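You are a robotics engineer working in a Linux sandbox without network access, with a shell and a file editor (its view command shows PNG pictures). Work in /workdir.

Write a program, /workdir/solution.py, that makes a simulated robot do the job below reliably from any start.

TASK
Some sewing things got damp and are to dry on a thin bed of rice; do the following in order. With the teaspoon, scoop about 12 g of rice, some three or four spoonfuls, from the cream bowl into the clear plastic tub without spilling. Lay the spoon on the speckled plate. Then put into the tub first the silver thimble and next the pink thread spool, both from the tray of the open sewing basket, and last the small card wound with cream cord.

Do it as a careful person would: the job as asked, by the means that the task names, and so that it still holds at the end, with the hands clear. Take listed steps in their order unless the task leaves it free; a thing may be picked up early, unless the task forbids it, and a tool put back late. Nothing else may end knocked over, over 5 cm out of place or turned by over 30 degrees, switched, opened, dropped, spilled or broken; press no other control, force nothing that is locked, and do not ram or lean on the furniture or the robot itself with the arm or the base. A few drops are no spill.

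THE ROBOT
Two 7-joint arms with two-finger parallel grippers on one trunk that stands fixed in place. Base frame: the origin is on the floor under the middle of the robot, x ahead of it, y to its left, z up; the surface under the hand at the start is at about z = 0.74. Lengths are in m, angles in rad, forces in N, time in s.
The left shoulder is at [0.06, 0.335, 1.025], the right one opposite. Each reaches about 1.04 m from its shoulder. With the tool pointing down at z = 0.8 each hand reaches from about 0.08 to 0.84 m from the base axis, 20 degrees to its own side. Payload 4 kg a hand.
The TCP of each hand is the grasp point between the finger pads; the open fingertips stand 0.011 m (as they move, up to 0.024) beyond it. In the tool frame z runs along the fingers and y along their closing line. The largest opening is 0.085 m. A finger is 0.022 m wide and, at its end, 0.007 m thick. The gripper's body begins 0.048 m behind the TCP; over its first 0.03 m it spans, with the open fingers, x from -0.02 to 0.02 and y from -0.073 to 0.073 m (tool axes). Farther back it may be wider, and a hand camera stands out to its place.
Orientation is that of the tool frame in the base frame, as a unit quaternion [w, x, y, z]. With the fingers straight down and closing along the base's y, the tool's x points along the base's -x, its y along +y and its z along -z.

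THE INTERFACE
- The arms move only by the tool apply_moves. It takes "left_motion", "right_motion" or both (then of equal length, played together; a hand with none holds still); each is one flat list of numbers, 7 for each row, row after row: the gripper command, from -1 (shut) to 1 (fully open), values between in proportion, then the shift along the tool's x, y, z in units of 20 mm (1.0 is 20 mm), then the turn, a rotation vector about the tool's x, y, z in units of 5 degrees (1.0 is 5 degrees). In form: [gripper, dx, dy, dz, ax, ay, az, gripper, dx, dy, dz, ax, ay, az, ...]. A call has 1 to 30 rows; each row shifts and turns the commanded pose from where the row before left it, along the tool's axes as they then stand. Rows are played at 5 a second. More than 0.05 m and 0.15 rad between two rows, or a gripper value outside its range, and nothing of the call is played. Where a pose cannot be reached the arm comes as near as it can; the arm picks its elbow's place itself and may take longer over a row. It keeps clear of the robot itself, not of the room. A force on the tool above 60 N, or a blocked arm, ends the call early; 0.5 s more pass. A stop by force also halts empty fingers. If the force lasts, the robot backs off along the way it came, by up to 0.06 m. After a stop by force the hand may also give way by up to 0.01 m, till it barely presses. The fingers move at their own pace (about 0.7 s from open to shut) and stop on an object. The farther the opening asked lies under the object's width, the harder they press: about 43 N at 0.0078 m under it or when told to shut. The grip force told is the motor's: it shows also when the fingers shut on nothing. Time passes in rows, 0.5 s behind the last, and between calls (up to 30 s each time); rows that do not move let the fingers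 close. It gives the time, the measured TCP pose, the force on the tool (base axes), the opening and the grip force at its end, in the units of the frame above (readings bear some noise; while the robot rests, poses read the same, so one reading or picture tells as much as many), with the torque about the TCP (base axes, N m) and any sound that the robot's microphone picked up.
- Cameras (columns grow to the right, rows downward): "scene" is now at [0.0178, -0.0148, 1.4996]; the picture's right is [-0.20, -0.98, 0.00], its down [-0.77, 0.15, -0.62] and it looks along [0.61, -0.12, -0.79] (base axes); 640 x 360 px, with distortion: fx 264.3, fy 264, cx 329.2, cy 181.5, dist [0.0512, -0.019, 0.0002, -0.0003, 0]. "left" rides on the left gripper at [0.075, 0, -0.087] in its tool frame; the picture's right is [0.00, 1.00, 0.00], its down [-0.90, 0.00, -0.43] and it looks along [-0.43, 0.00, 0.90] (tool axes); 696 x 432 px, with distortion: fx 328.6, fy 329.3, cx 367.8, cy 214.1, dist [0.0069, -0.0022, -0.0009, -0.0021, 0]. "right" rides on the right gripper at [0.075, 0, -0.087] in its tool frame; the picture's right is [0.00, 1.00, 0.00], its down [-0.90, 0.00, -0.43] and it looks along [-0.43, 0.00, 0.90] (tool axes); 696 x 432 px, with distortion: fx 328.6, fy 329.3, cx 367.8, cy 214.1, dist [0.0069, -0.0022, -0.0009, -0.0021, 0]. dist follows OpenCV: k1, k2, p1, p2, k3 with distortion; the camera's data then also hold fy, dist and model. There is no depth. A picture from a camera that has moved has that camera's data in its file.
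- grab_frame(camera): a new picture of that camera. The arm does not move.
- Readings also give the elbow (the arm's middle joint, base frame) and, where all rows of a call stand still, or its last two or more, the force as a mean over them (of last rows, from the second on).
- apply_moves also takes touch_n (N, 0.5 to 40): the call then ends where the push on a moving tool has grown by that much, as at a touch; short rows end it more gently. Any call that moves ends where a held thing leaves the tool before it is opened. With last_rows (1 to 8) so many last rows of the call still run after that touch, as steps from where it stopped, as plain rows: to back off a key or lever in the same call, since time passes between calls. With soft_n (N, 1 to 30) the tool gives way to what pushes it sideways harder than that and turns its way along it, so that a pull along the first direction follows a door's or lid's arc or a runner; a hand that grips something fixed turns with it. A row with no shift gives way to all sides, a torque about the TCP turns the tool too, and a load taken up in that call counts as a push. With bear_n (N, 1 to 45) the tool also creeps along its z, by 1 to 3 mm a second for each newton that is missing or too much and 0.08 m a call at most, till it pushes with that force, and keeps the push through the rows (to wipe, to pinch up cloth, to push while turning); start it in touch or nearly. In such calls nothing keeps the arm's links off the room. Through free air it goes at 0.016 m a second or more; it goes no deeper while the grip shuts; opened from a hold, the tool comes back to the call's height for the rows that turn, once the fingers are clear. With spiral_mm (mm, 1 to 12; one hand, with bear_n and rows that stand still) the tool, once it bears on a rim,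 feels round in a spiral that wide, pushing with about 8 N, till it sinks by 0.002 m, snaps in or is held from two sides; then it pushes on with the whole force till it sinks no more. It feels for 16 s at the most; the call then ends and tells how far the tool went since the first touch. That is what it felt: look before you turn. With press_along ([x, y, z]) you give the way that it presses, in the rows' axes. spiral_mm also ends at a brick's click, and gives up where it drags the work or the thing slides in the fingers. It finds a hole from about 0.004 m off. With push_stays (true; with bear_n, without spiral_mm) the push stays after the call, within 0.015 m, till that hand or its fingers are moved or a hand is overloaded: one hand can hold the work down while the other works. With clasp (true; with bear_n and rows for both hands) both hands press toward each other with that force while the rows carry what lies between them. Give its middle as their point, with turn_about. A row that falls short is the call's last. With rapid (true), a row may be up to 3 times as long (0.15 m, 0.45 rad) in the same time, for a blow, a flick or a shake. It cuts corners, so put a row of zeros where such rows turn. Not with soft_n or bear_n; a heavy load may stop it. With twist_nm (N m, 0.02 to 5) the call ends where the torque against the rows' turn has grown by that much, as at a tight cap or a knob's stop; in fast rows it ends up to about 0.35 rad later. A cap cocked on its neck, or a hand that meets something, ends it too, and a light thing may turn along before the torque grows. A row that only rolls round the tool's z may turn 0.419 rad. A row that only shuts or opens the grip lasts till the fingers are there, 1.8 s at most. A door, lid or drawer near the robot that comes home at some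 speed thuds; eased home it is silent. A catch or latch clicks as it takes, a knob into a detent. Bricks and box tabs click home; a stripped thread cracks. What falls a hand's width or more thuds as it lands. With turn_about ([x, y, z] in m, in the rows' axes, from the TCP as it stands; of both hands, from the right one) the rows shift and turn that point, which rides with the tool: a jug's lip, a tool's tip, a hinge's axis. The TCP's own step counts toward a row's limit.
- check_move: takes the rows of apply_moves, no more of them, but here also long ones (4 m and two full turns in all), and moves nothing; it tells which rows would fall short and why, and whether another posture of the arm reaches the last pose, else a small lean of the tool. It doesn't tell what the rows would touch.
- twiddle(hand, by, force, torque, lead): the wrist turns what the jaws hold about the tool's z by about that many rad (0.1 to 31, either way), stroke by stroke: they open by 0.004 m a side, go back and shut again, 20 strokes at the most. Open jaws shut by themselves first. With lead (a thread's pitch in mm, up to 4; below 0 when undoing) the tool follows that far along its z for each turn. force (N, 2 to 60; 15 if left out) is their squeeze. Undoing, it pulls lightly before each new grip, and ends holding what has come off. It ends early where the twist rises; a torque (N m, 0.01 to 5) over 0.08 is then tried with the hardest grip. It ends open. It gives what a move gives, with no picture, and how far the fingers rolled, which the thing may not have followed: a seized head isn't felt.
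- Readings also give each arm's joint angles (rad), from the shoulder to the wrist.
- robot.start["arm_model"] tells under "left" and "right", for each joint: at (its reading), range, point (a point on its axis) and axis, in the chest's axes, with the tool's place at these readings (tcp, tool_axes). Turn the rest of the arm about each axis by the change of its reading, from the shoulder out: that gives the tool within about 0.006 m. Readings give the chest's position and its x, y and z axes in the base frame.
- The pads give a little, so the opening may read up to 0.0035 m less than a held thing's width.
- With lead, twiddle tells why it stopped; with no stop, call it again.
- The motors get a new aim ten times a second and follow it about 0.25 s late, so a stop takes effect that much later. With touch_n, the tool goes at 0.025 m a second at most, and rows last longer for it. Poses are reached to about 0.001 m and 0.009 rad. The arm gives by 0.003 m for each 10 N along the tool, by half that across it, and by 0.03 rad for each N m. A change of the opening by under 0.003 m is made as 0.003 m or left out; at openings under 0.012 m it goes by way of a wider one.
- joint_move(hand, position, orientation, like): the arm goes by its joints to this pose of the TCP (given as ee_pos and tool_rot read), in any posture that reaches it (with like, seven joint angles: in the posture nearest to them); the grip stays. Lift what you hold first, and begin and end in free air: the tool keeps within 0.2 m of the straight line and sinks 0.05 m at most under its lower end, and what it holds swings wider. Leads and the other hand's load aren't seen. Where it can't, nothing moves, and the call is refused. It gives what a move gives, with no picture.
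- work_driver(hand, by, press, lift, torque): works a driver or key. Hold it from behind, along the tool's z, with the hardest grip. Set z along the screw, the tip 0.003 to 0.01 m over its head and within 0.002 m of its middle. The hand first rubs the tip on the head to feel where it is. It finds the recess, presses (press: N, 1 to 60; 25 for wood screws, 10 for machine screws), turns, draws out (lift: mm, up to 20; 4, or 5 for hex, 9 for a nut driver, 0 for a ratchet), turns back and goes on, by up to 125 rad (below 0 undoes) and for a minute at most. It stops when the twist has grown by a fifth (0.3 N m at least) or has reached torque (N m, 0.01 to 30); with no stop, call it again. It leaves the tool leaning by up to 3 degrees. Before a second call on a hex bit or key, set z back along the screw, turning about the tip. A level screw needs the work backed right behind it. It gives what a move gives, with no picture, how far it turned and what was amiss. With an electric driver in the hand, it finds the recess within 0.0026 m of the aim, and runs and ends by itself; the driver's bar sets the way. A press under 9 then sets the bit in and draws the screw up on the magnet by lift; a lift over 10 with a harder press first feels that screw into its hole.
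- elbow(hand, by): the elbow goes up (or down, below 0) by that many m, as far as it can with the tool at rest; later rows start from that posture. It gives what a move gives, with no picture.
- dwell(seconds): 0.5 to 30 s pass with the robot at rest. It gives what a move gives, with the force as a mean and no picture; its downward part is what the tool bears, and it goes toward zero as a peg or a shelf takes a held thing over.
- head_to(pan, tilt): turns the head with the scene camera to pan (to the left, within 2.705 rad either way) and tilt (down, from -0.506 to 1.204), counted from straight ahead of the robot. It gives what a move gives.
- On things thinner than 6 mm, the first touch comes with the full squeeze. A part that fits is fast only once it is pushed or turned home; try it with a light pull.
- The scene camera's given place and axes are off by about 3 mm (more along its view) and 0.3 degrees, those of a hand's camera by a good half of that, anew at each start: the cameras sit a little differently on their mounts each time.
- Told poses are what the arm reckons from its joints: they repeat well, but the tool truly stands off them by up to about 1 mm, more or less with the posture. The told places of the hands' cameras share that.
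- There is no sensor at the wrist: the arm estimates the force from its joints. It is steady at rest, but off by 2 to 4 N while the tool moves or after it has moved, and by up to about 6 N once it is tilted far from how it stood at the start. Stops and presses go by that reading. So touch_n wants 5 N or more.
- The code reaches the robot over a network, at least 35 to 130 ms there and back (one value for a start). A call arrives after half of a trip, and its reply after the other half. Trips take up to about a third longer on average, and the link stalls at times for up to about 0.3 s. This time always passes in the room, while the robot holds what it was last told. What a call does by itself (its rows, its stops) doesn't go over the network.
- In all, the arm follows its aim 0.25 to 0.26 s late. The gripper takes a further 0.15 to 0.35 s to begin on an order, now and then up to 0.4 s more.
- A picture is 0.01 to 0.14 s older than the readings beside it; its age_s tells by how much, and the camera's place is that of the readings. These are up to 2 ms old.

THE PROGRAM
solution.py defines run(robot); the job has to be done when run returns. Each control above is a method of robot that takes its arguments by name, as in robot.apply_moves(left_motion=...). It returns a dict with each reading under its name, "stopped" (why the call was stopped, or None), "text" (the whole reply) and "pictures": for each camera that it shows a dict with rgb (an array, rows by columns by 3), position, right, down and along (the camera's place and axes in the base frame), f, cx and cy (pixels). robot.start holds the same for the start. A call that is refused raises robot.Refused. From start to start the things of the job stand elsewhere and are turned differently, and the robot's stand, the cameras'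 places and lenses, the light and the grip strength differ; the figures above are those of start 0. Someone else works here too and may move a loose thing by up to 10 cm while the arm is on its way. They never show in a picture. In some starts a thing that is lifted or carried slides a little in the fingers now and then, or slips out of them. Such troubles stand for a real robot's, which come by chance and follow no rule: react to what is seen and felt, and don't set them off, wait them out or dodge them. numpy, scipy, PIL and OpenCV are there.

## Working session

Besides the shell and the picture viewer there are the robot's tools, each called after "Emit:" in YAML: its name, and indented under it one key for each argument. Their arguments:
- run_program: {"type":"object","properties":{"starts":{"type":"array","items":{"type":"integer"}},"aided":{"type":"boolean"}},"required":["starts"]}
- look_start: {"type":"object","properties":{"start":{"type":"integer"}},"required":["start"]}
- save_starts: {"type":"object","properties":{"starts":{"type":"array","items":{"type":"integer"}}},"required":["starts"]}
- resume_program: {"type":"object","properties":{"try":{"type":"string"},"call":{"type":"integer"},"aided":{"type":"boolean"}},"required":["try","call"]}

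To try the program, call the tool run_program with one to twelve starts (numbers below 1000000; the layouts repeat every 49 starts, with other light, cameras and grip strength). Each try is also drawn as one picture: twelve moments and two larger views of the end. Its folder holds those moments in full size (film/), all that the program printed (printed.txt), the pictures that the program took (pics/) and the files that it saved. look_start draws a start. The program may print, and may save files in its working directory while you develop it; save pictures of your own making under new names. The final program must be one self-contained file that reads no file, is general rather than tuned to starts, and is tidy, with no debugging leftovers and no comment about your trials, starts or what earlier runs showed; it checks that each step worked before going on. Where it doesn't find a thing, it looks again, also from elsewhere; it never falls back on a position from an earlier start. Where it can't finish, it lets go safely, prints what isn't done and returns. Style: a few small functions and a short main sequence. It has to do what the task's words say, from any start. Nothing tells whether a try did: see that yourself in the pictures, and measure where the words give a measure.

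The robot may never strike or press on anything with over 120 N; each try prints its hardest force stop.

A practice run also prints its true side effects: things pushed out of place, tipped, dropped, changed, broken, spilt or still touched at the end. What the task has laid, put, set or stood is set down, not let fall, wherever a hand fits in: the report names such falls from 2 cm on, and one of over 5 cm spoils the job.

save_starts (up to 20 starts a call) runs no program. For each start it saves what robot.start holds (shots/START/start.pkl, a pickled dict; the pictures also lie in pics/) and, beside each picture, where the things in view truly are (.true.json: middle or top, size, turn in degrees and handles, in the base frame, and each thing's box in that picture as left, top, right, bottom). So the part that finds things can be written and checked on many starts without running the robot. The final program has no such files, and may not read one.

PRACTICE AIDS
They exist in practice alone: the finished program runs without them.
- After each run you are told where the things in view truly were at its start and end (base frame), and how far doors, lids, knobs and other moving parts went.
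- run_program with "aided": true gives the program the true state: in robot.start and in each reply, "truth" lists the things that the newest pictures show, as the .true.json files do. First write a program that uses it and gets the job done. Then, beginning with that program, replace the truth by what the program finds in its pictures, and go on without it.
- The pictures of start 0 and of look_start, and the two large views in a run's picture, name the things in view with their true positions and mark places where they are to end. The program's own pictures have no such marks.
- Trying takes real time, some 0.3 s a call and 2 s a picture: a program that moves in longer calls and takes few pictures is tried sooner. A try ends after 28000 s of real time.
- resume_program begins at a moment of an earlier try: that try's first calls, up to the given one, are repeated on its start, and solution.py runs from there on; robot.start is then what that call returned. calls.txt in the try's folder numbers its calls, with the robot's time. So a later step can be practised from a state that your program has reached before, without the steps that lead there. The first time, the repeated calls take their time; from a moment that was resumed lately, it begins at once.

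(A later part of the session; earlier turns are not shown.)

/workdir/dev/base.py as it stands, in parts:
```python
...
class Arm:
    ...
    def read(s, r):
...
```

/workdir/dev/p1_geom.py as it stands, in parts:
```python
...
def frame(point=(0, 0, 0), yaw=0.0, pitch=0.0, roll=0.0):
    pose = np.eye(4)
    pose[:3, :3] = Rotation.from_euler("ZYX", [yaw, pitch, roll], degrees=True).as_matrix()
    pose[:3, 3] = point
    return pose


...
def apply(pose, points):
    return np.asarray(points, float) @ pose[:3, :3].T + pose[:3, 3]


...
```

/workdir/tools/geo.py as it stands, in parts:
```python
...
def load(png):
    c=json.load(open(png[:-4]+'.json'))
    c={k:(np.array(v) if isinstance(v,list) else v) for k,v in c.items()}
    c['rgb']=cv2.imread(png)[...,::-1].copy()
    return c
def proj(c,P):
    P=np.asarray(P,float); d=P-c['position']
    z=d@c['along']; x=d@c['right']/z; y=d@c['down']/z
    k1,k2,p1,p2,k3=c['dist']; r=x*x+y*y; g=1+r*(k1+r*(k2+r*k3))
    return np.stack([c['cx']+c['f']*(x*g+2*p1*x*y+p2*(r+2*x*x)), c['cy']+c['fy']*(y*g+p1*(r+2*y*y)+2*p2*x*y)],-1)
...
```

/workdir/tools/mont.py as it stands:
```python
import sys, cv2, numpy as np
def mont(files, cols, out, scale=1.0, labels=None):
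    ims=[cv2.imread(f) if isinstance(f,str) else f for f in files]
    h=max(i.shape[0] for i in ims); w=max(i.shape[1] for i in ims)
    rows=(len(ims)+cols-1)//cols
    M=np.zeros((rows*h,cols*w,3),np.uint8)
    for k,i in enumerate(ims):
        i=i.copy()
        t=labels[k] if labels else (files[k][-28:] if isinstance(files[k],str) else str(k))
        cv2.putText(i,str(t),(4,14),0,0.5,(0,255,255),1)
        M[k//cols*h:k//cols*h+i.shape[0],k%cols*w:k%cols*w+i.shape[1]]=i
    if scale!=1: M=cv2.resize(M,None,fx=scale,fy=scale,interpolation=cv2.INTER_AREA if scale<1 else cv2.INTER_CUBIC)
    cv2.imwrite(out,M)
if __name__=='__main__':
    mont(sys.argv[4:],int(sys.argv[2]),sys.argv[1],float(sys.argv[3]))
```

View /workdir/view/a.png

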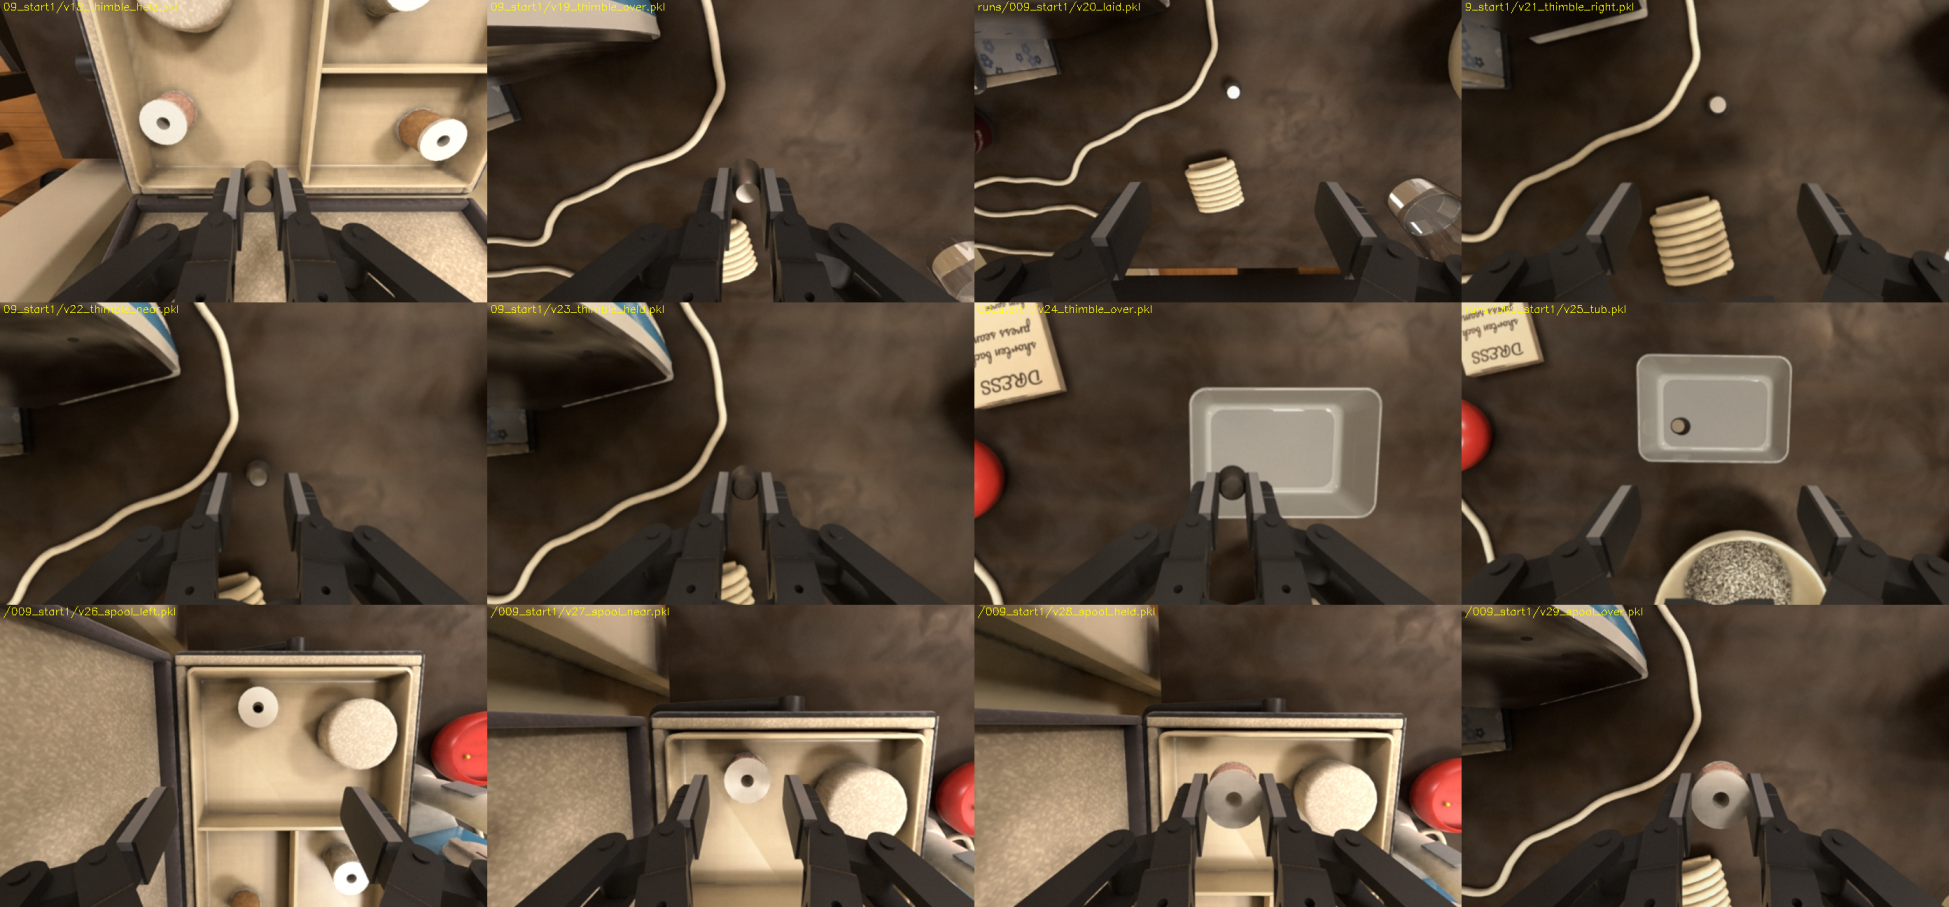

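View /workdir/view/b.png

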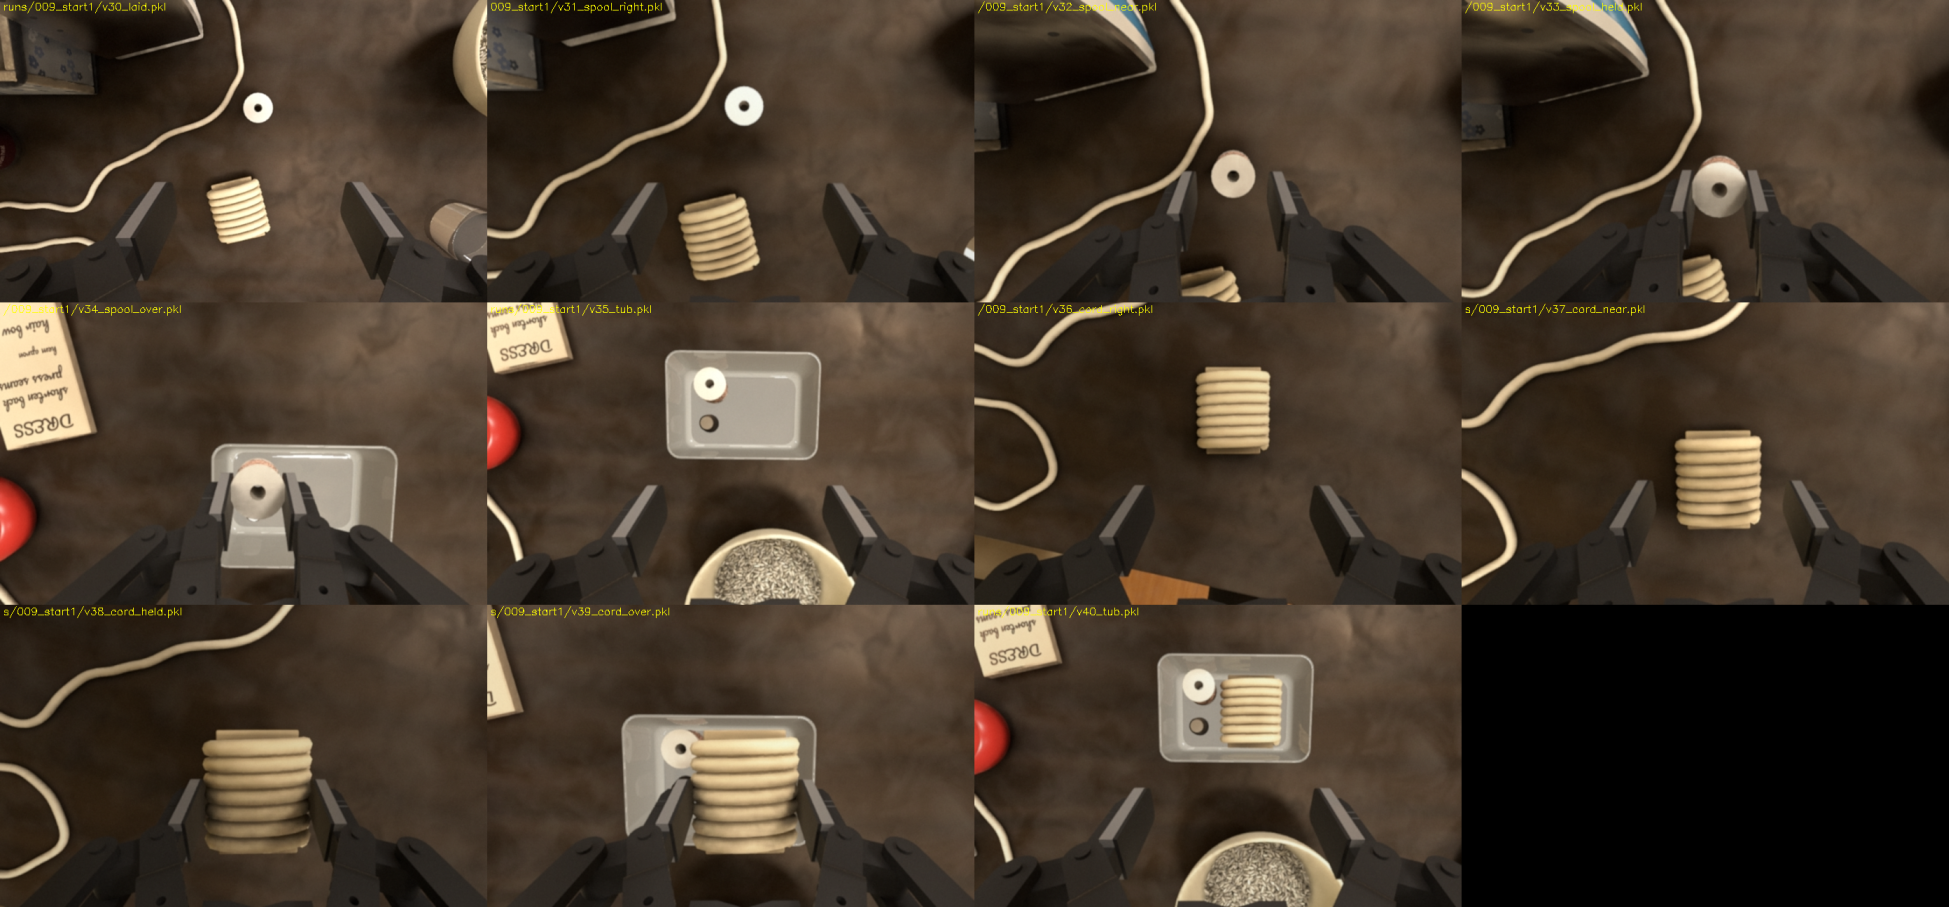

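View /workdir/view/c.png

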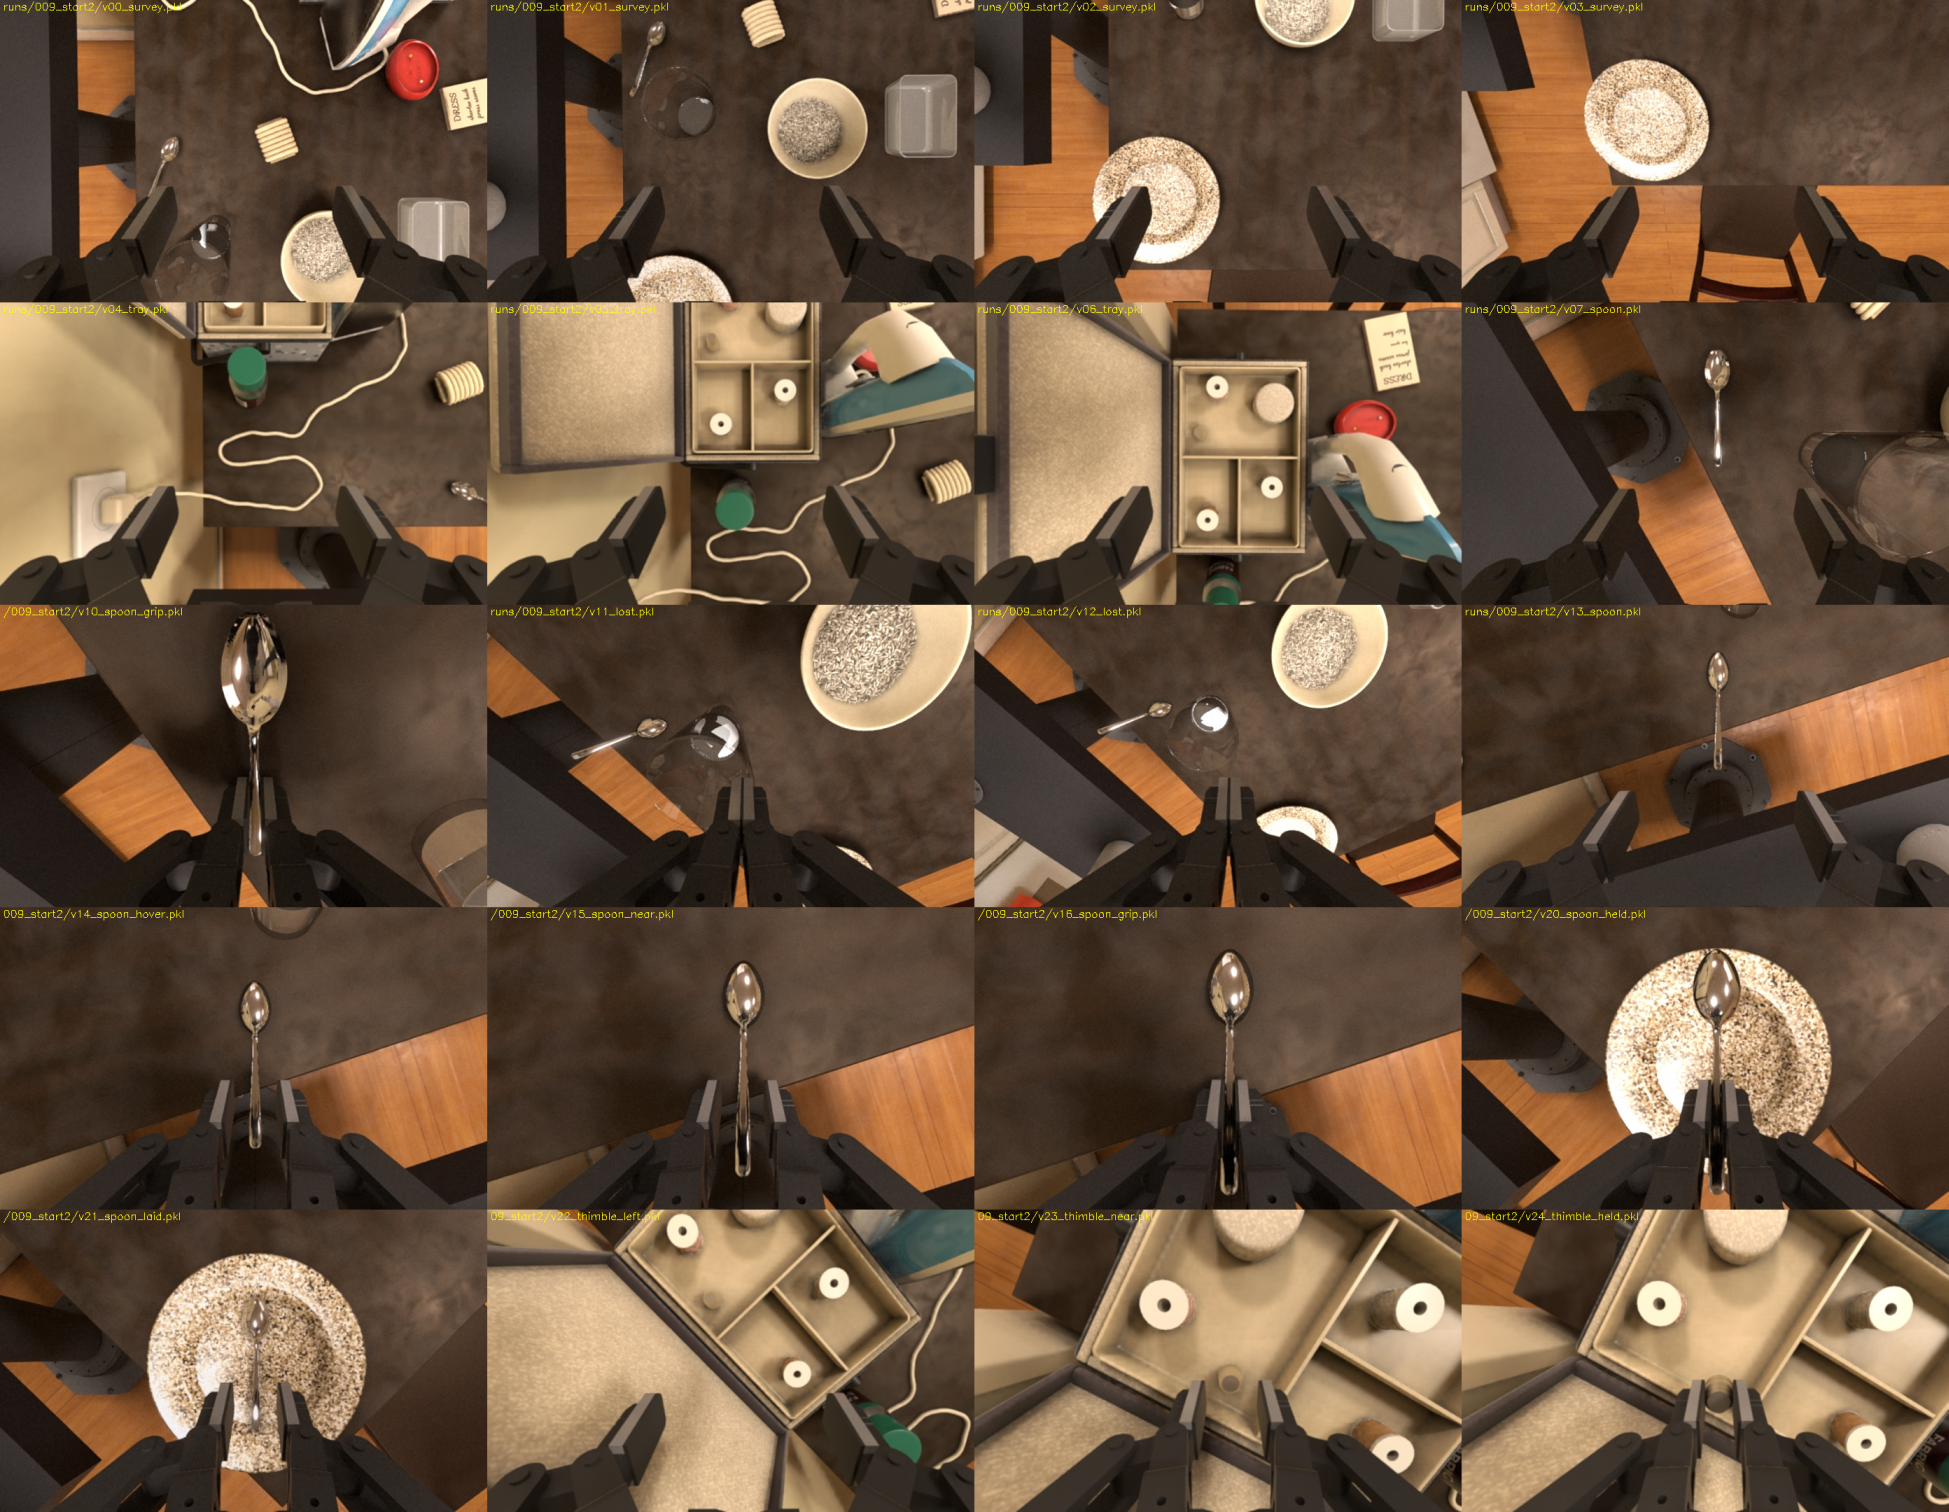

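```bash
cd /workdir && grep " left " runs/009_start2/printed.txt | cut -c1-330 | head -24; echo; grep " left " runs/009_start1/printed.txt | cut -c1-200 | head -22; python3 -c "
import pickle,numpy as np
s=pickle.load(open('shots/0/start.pkl','rb'))
np.set_printoptions(precision=4,suppress=True)
m=s['arm_model']['left']
print(m)
print(s.keys())"
```

```text
   1.0 left [0.5246 0.1435 1.0901] gap 0.0853 0.0 q [0.035, 0.532, -0.656, 1.105, 0.314, 1.595, 2.529] elb [0.2698, 0.3291, 1.3889] 
   16.9 left [0.4187 0.3298 1.0403] gap 0.0853 0.1 q [-0.365, -0.15, -0.304, 2.103, -0.099, 0.747, 0.115] elb [-0.0021, 0.3119, 1.441] 
   19.0 left [0.5891 0.3302 1.0391] gap 0.0853 0.1 q [-0.257, 0.274, -0.326, 1.676, 0.147, 0.777, -0.119] elb [0.167, 0.3639, 1.4301] 
   21.0 left [0.7187 0.3306 1.0393] gap 0.0853 0.1 q [-0.173, 0.572, -0.307, 1.218, 0.232, 0.941, -0.155] elb [0.282, 0.374, 1.38] 
   23.1 left [0.5792 0.3602 1.1207] gap 0.0853 0.1 q [-0.3, 0.325, -0.34, 1.281, 0.115, 1.29, -0.026] elb [0.1849, 0.375, 1.424] 
   37.1 right [ 0.4958 -0.1798  0.9505] gap 0.0 22.2 q [0.138, 0.469, -0.286, 1.59, 0.141, 1.107, 0.478] elb [0.2481, -0.3101, 1.4008] ['heard: thud', 'stopped in row 11 (right hand): the held thing left the tool; the commanded pose is now the measured one']
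   78.9 left [0.7011 0.3963 0.9725] gap 0.0853 0.0 q [-0.393, 0.796, -0.436, 0.998, 0.119, 1.227, 0.826] elb [0.334, 0.4499, 1.3209] ['the left upper arm leant on something, up to 51 N', 'hardest press of base, trunk or arm so far: 44 N', 'stopped in row 9 (left hand): the arm was blocked (upper arm on something outside); the co
   80.8 left [0.7011 0.3963 0.9726] gap 0.03 0.0 q [-0.393, 0.794, -0.438, 0.998, 0.119, 1.227, 0.826] elb [0.333, 0.4499, 1.321] ['hardest press of base, trunk or arm so far: 44 N']
   81.9 left [0.7716 0.3799 0.8768] gap 0.03 0.1 q [-0.295, 1.124, -0.463, 0.616, 0.178, 1.34, 1.124] elb [0.4198, 0.4461, 1.2089] ['hardest press of base, trunk or arm so far: 44 N']
   84.0 left [0.7727 0.3802 0.8421] gap 0.03 0.0 q [-0.304, 1.152, -0.457, 0.672, 0.18, 1.26, 1.129] elb [0.424, 0.45, 1.198] ['hardest press of base, trunk or arm so far: 44 N']
   85.1 left [0.7726 0.3801 0.8421] gap 0.0172 30.8 q [-0.302, 1.147, -0.454, 0.682, 0.185, 1.25, 1.126] elb [0.4229, 0.4488, 1.2009] ['hardest press of base, trunk or arm so far: 44 N']
   86.5 left [0.7715 0.3811 0.8924] gap 0.0172 30.6 q [-0.291, 1.11, -0.456, 0.595, 0.169, 1.37, 1.115] elb [0.418, 0.4438, 1.215] ['hardest press of base, trunk or arm so far: 44 N']
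   89.9 left [0.4493 0.3108 0.9396] gap 0.0168 30.5 q [-0.124, 0.173, -0.209, 2.098, 0.099, 0.614, -0.148] elb [0.13, 0.3441, 1.439] ['hardest press of base, trunk or arm so far: 44 N']
   92.7 left [0.3548 0.0986 0.8343] gap 0.0168 30.4 q [0.661, 0.421, -0.199, 2.239, 0.747, 0.407, -1.513] elb [0.198, 0.2291, 1.4089] ['hardest press of base, trunk or arm so far: 44 N']
   94.3 left [0.3538 0.1009 0.786 ] gap 0.0168 30.5 q [0.838, 0.545, 0.031, 2.286, 0.925, 0.215, -1.717] elb [0.21, 0.171, 1.385] ['hardest press of base, trunk or arm so far: 44 N']
   96.2 left [0.354  0.1004 0.7722] gap 0.0168 30.5 q [0.918, 0.588, 0.133, 2.297, 0.969, 0.141, -1.772] elb [0.2069, 0.147, 1.3739] ['hardest press of base, trunk or arm so far: 44 N', "stopped in row 6 (left hand): the force on the tool changed by as much as was asked; the commanded pose now lies on the row's line, as far alon
   97.5 left [0.3539 0.1003 0.7721] gap 0.0237 0.1 q [0.918, 0.588, 0.133, 2.297, 0.969, 0.141, -1.772] elb [0.2069, 0.147, 1.3739] ['hardest press of base, trunk or arm so far: 44 N']
   99.1 left [0.3534 0.0999 0.842 ] gap 0.0237 0.0 q [0.658, 0.4, -0.206, 2.236, 0.712, 0.428, -1.477] elb [0.1921, 0.2349, 1.4132] ['hardest press of base, trunk or arm so far: 44 N']
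   100.4 left [0.3533 0.0996 0.8419] gap 0.0848 0.0 q [0.658, 0.4, -0.206, 2.234, 0.71, 0.428, -1.475] elb [0.1921, 0.2349, 1.4132] ['hardest press of base, trunk or arm so far: 44 N']
   102.0 left [0.3102 0.0989 0.8995] gap 0.0848 0.1 q [0.639, 0.22, -0.34, 2.224, 0.504, 0.621, -1.368] elb [0.1351, 0.281, 1.4359] ['hardest press of base, trunk or arm so far: 44 N']
   105.0 left [0.4712 0.3201 1.0002] gap 0.0848 0.0 q [0.058, 0.124, 0.035, 1.918, 0.003, 0.843, -0.03] elb [0.1129, 0.3319, 1.442] ['hardest press of base, trunk or arm so far: 44 N']
   107.0 left [0.6199 0.3495 1.0005] gap 0.0848 0.0 q [-0.014, 0.449, 0.047, 1.459, -0.047, 0.97, 0.084] elb [0.2429, 0.3381, 1.404] ['hardest press of base, trunk or arm so far: 44 N']
   137.4 left [0.7804 0.3494 0.9091] gap 0.0848 0.0 q [-0.01, 0.878, 0.054, 0.981, -0.065, 0.97, 0.07] elb [0.3839, 0.339, 1.2929] ['hardest press of base, trunk or arm so far: 44 N']
   138.8 left [0.7804 0.3494 0.9097] gap 0.0412 0.1 q [-0.01, 0.876, 0.054, 0.983, -0.065, 0.969, 0.07] elb [0.3839, 0.3389, 1.294] ['hardest press of base, trunk or arm so far: 44 N']

   0.8 left [0.4219 0.1817 1.1025] gap 0.0853 0.0 q [0.005, 0.22, -0.489, 1.456, 0.103, 1.492, 2.649] elb [0.1488, 0.336, 1.4359] 
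   16.6 left [0.4188 0.33   1.0396] gap 0.0853 0.0 q [-0.291, -0.148, -0.243, 2.108, -0.077, 0.742, 0.087] elb [-0.0021, 0.3169, 1.4409] 
   18.6 left [0.5888 0.33   1.0391] gap 0.0853 0.0 q [-0.204, 0.267, -0.26, 1.677, 0.119, 0.773, -0.098] elb [0.166, 0.358, 1.4311] 
   20.4 left [0.7189 0.3306 1.0396] gap 0.0853 0.0 q [-0.126, 0.564, -0.22, 1.216, 0.162, 0.939, -0.103] elb [0.281, 0.3641, 1.381] 
   22.4 left [0.5797 0.3593 1.1198] gap 0.0853 0.1 q [-0.234, 0.316, -0.243, 1.286, 0.073, 1.283, 0.003] elb [0.1841, 0.3651, 1.4249] 
   60.7 left [0.7248 0.4506 0.9162] gap 0.0853 0.0 q [-0.279, 1.068, -0.412, 0.564, 0.358, 1.552, 1.635] elb [0.4121, 0.4371, 1.23] 
   62.4 left [0.7252 0.4508 0.9169] gap 0.0295 0.0 q [-0.279, 1.066, -0.412, 0.565, 0.358, 1.552, 1.635] elb [0.411, 0.4371, 1.2309] 
   63.3 left [0.7246 0.4249 0.8776] gap 0.0295 0.1 q [-0.26, 1.068, -0.407, 0.693, 0.36, 1.428, 1.573] elb [0.413, 0.4299, 1.23] 
   65.3 left [0.7253 0.4248 0.8423] gap 0.0295 0.2 q [-0.267, 1.098, -0.401, 0.745, 0.365, 1.351, 1.562] elb [0.419, 0.4339, 1.2189] 
   66.5 left [0.7251 0.4248 0.8426] gap 0.0173 29.5 q [-0.272, 1.089, -0.403, 0.763, 0.363, 1.333, 1.56] elb [0.417, 0.4349, 1.2221] 
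   67.8 left [0.7257 0.4245 0.8928] gap 0.0173 29.8 q [-0.253, 1.063, -0.403, 0.651, 0.351, 1.473, 1.583] elb [0.413, 0.427, 1.2322] 
   71.6 left [0.4497 0.3103 0.9397] gap 0.0173 30.1 q [-0.086, 0.319, -0.173, 1.848, 0.068, 0.976, -0.113] elb [0.19, 0.3471, 1.425] 
   74.4 left [0.541  0.1    0.8327] gap 0.0168 29.4 q [0.349, 0.75, -0.161, 1.487, 0.136, 0.911, -0.555] elb [0.3311, 0.2369, 1.333] 
   76.0 left [0.5396 0.1005 0.787 ] gap 0.0168 29.5 q [0.354, 0.824, -0.148, 1.513, 0.147, 0.822, -0.555] elb [0.351, 0.2279, 1.311] 
   77.8 left [0.5403 0.1    0.7758] gap 0.0168 29.8 q [0.358, 0.843, -0.145, 1.517, 0.148, 0.798, -0.557] elb [0.356, 0.225, 1.3049] ["stopped in row 6 (left hand): the force on the tool changed by as
   79.0 left [0.5403 0.1    0.7757] gap 0.0245 0.0 q [0.358, 0.843, -0.145, 1.517, 0.148, 0.798, -0.557] elb [0.356, 0.225, 1.3049] 
   80.5 left [0.5401 0.1002 0.843 ] gap 0.0245 0.1 q [0.351, 0.735, -0.157, 1.48, 0.129, 0.935, -0.543] elb [0.3258, 0.2381, 1.3379] 
   82.3 left [0.5401 0.0998 0.8428] gap 0.0848 0.1 q [0.361, 0.735, -0.15, 1.478, 0.133, 0.937, -0.555] elb [0.325, 0.236, 1.3369] 
   83.6 left [0.5142 0.1017 0.9046] gap 0.0848 0.1 q [0.36, 0.606, -0.168, 1.501, 0.11, 1.038, -0.553] elb [0.2851, 0.2511, 1.3709] 
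   86.5 left [0.4703 0.3206 0.9993] gap 0.0848 0.1 q [-0.051, 0.124, -0.082, 1.925, 0.023, 0.831, -0.042] elb [0.1109, 0.3379, 1.442] 
   88.4 left [0.6203 0.3497 0.9994] gap 0.0848 0.0 q [-0.079, 0.456, -0.054, 1.456, 0.017, 0.97, 0.028] elb [0.2441, 0.3499, 1.403] 
   116.5 left [0.7306 0.3997 0.9078] gap 0.0848 0.0 q [-0.15, 0.768, -0.052, 1.216, 0.0, 0.848, 0.122] elb [0.348, 0.3791, 1.328] 
{'at': [0.07994, 0.21153, -0.39183, 1.45473, 0.08046, 1.49138, 2.6714], 'range': [[-3.05433, 3.05433], [-2.19911, 2.19911], [-3.05433, 3.05433], [0.03491, 2.53073], [-3.05433, 3.05433], [-2.04204, 2.04204], [-3.05433, 3.05433]], 'point': [[0.06, 0.33, -0.1284], [0.0604, 0.3354, 0.0], [0.105, 0.3382, 0.2057], [0.1462, 0.329, 0.4119], [0.3286, 0.2291, 0.3958], [0.4226, 0.1811, 0.3874], [0.4225, 0.181, 0.2199]], 'axis': [[0.0, 0.0, -1.0], [0.0798, 0.9968, 0.0], [0.2094, -0.0168, 0.9777], [0.4459, 0.8915, -0.0802], [0.8886, -0.4517, -0.0796], [0.4531, 0.8915, 0.0], [-0.0002, 0.0001, -1.0]], 'slides': [False, False, False, False, False, False, False], 'tcp': [0.4225, 0.181, 0.0779], 'tool_axes': [[-1.0, 0.0001, 0.0002], [0.0001, 1.0, 0.0001], [-0.0002, 0.0001, -1.0]]}
dict_keys(['stopped', 'text', 'time', 'left_ee_pos', 'left_tool_rot', 'left_wrist_force', 'left_torque', 'left_finger_gap', 'left_gripper_force', 'left_joint angles', 'left_elbow', 'right_ee_pos', 'right_tool_rot', 'right_wrist_force', 'right_torque', 'right_finger_gap', 'right_gripper_force', 'right_joint angles', 'right_elbow', 'chest position', 'chest axes', 'head pan, tilt', 'pictures', 'arm_model'])
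```

```bash
cd /workdir && ls runs/009_start1/film runs/009_start2/film && python3 tools/mont.py view/a.png 2 1.4 shots/2/pics/000_scene.png shots/0/pics/000_scene.png runs/009_start2/film/$(ls runs/009_start2/film | sed -n 6p) runs/009_start1/film/$(ls runs/009_start1/film | sed -n 6p)
```

```text
runs/009_start1/film:
00_0s.png
01_17s.png
02_35s.png
03_47s.png
04_66s.png
05_78s.png
06_98s.png
07_111s.png
08_134s.png
09_150s.png
10_179s.png
11_194s.png

runs/009_start2/film:
00_0s.png
01_23s.png
02_34s.png
03_51s.png
04_70s.png
05_82s.png
06_102s.png
07_117s.png
08_140s.png
09_166s.png
10_186s.png
11_221s.png
```

View /workdir/view/a.png

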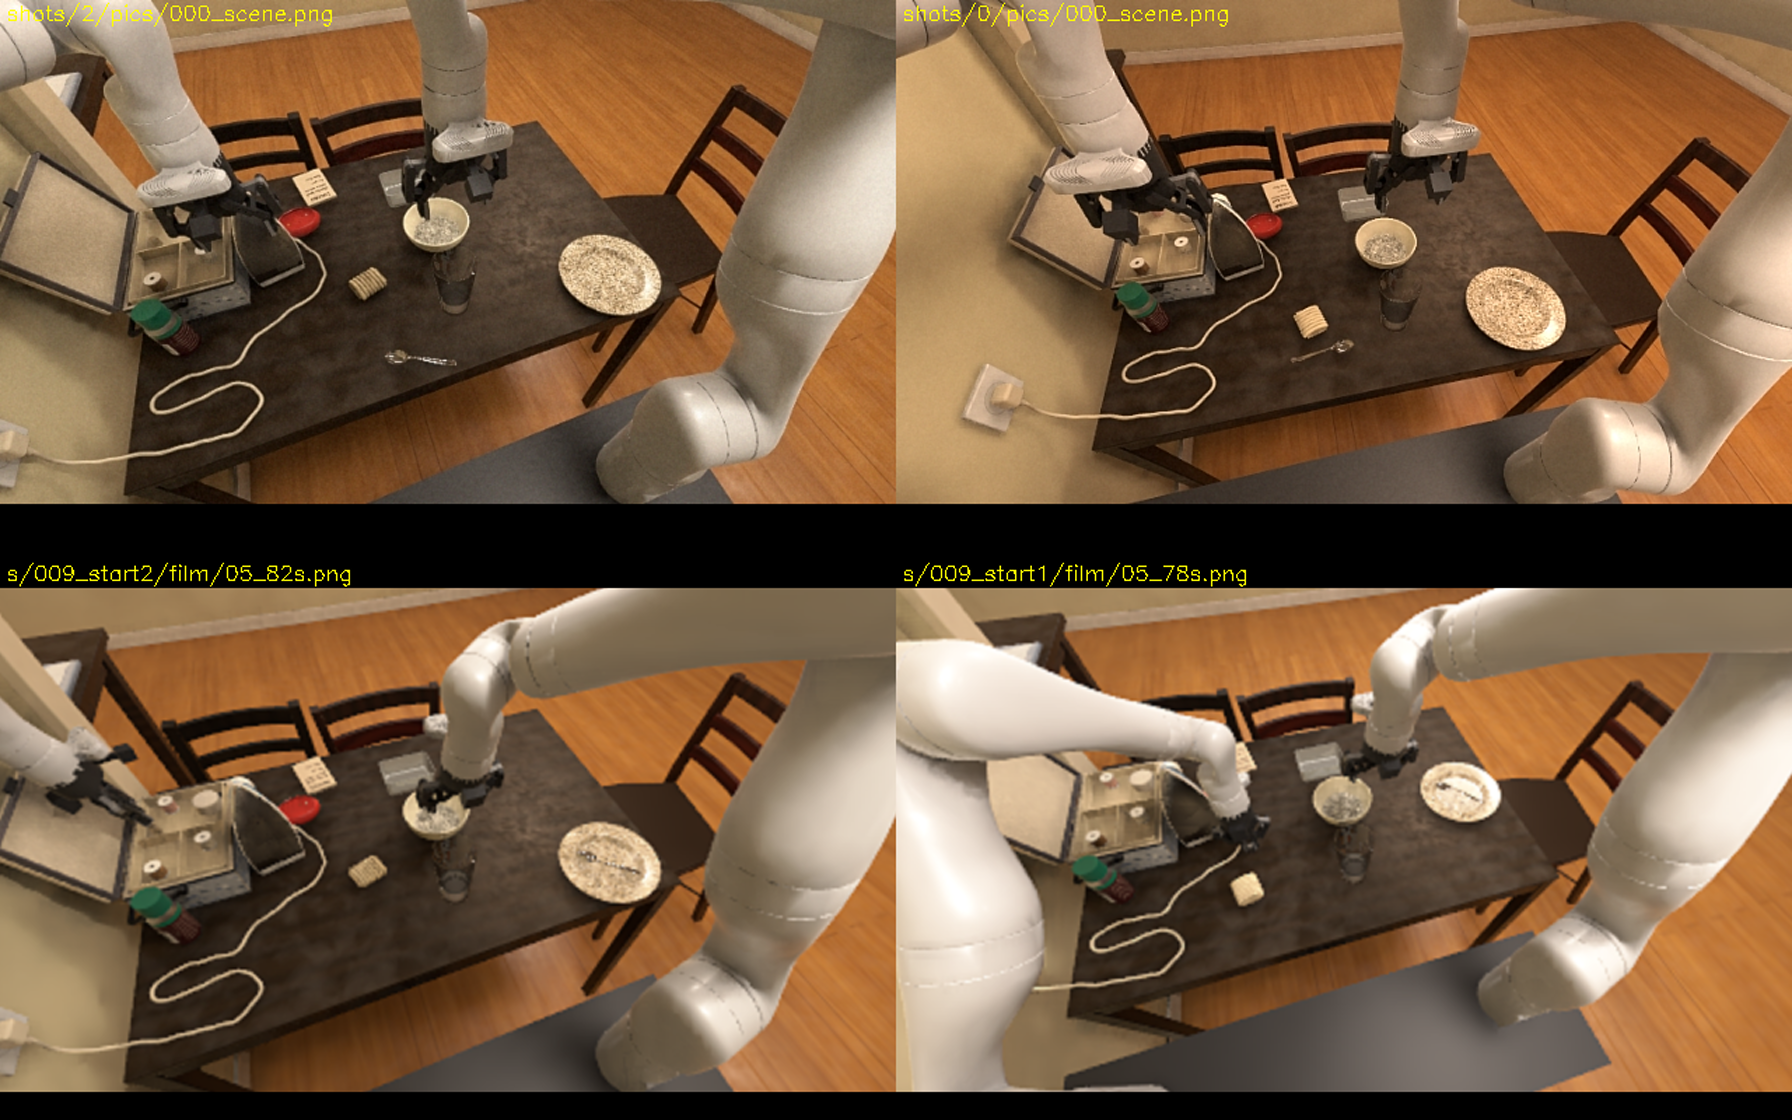

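```bash
cd /workdir && cat > dev/t_hand.py <<'EOF'
import sys,pickle,itertools
sys.path.insert(0,'tools')
from geo import *
from mont import mont
exec(open('dev/p1_geom.py').read())
def pose(s,side):
    w,x,y,z=s[side+'_tool_rot'];P=frame(s[side+'_ee_pos']);P[:3,:3]=Rotation.from_quat([x,y,z,w]).as_matrix();return P
boxes=[((.062,.092),(-.013,.013),(-.112,-.085)),((.04,.085),(-.048,.048),(-.185,-.15)),((-.038,.038),(-.042,.042),(-.14,-.075))]
ims=[]
for k,side in [(0,'left'),(0,'right'),(2,'left'),(2,'right'),(7,'left'),(9,'right'),(13,'left'),(21,'right')]:
    s=pickle.load(open(f'shots/{k}/start.pkl','rb'));c=s['pictures']['scene']
    c={a:(np.array(b) if isinstance(b,list) else b) for a,b in c.items()}
    P=pose(s,side);m=proj(c,apply(P,(0.03,0,-.11)));S=4
    x0,y0=int(m[0])-60,max(0,int(m[1])-60)
    im=cv2.resize(c['rgb'][y0:y0+120,max(0,x0):x0+120,::-1],None,fx=S,fy=S,interpolation=cv2.INTER_CUBIC);x0=max(0,x0)
    for b in boxes:
        cs=list(itertools.product(*b))
        for a,d in itertools.combinations(cs,2):
            if sum(i!=j for i,j in zip(a,d))==1:
                p=((proj(c,apply(P,[a,d]))-(x0,y0)+.5)*S).astype(int);cv2.line(im,tuple(p[0]),tuple(p[1]),(0,255,0),1)
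    ims.append(im)
mont(ims,4,'view/a.png')
EOF
python3 dev/t_hand.py
```

```text
(no output)
```

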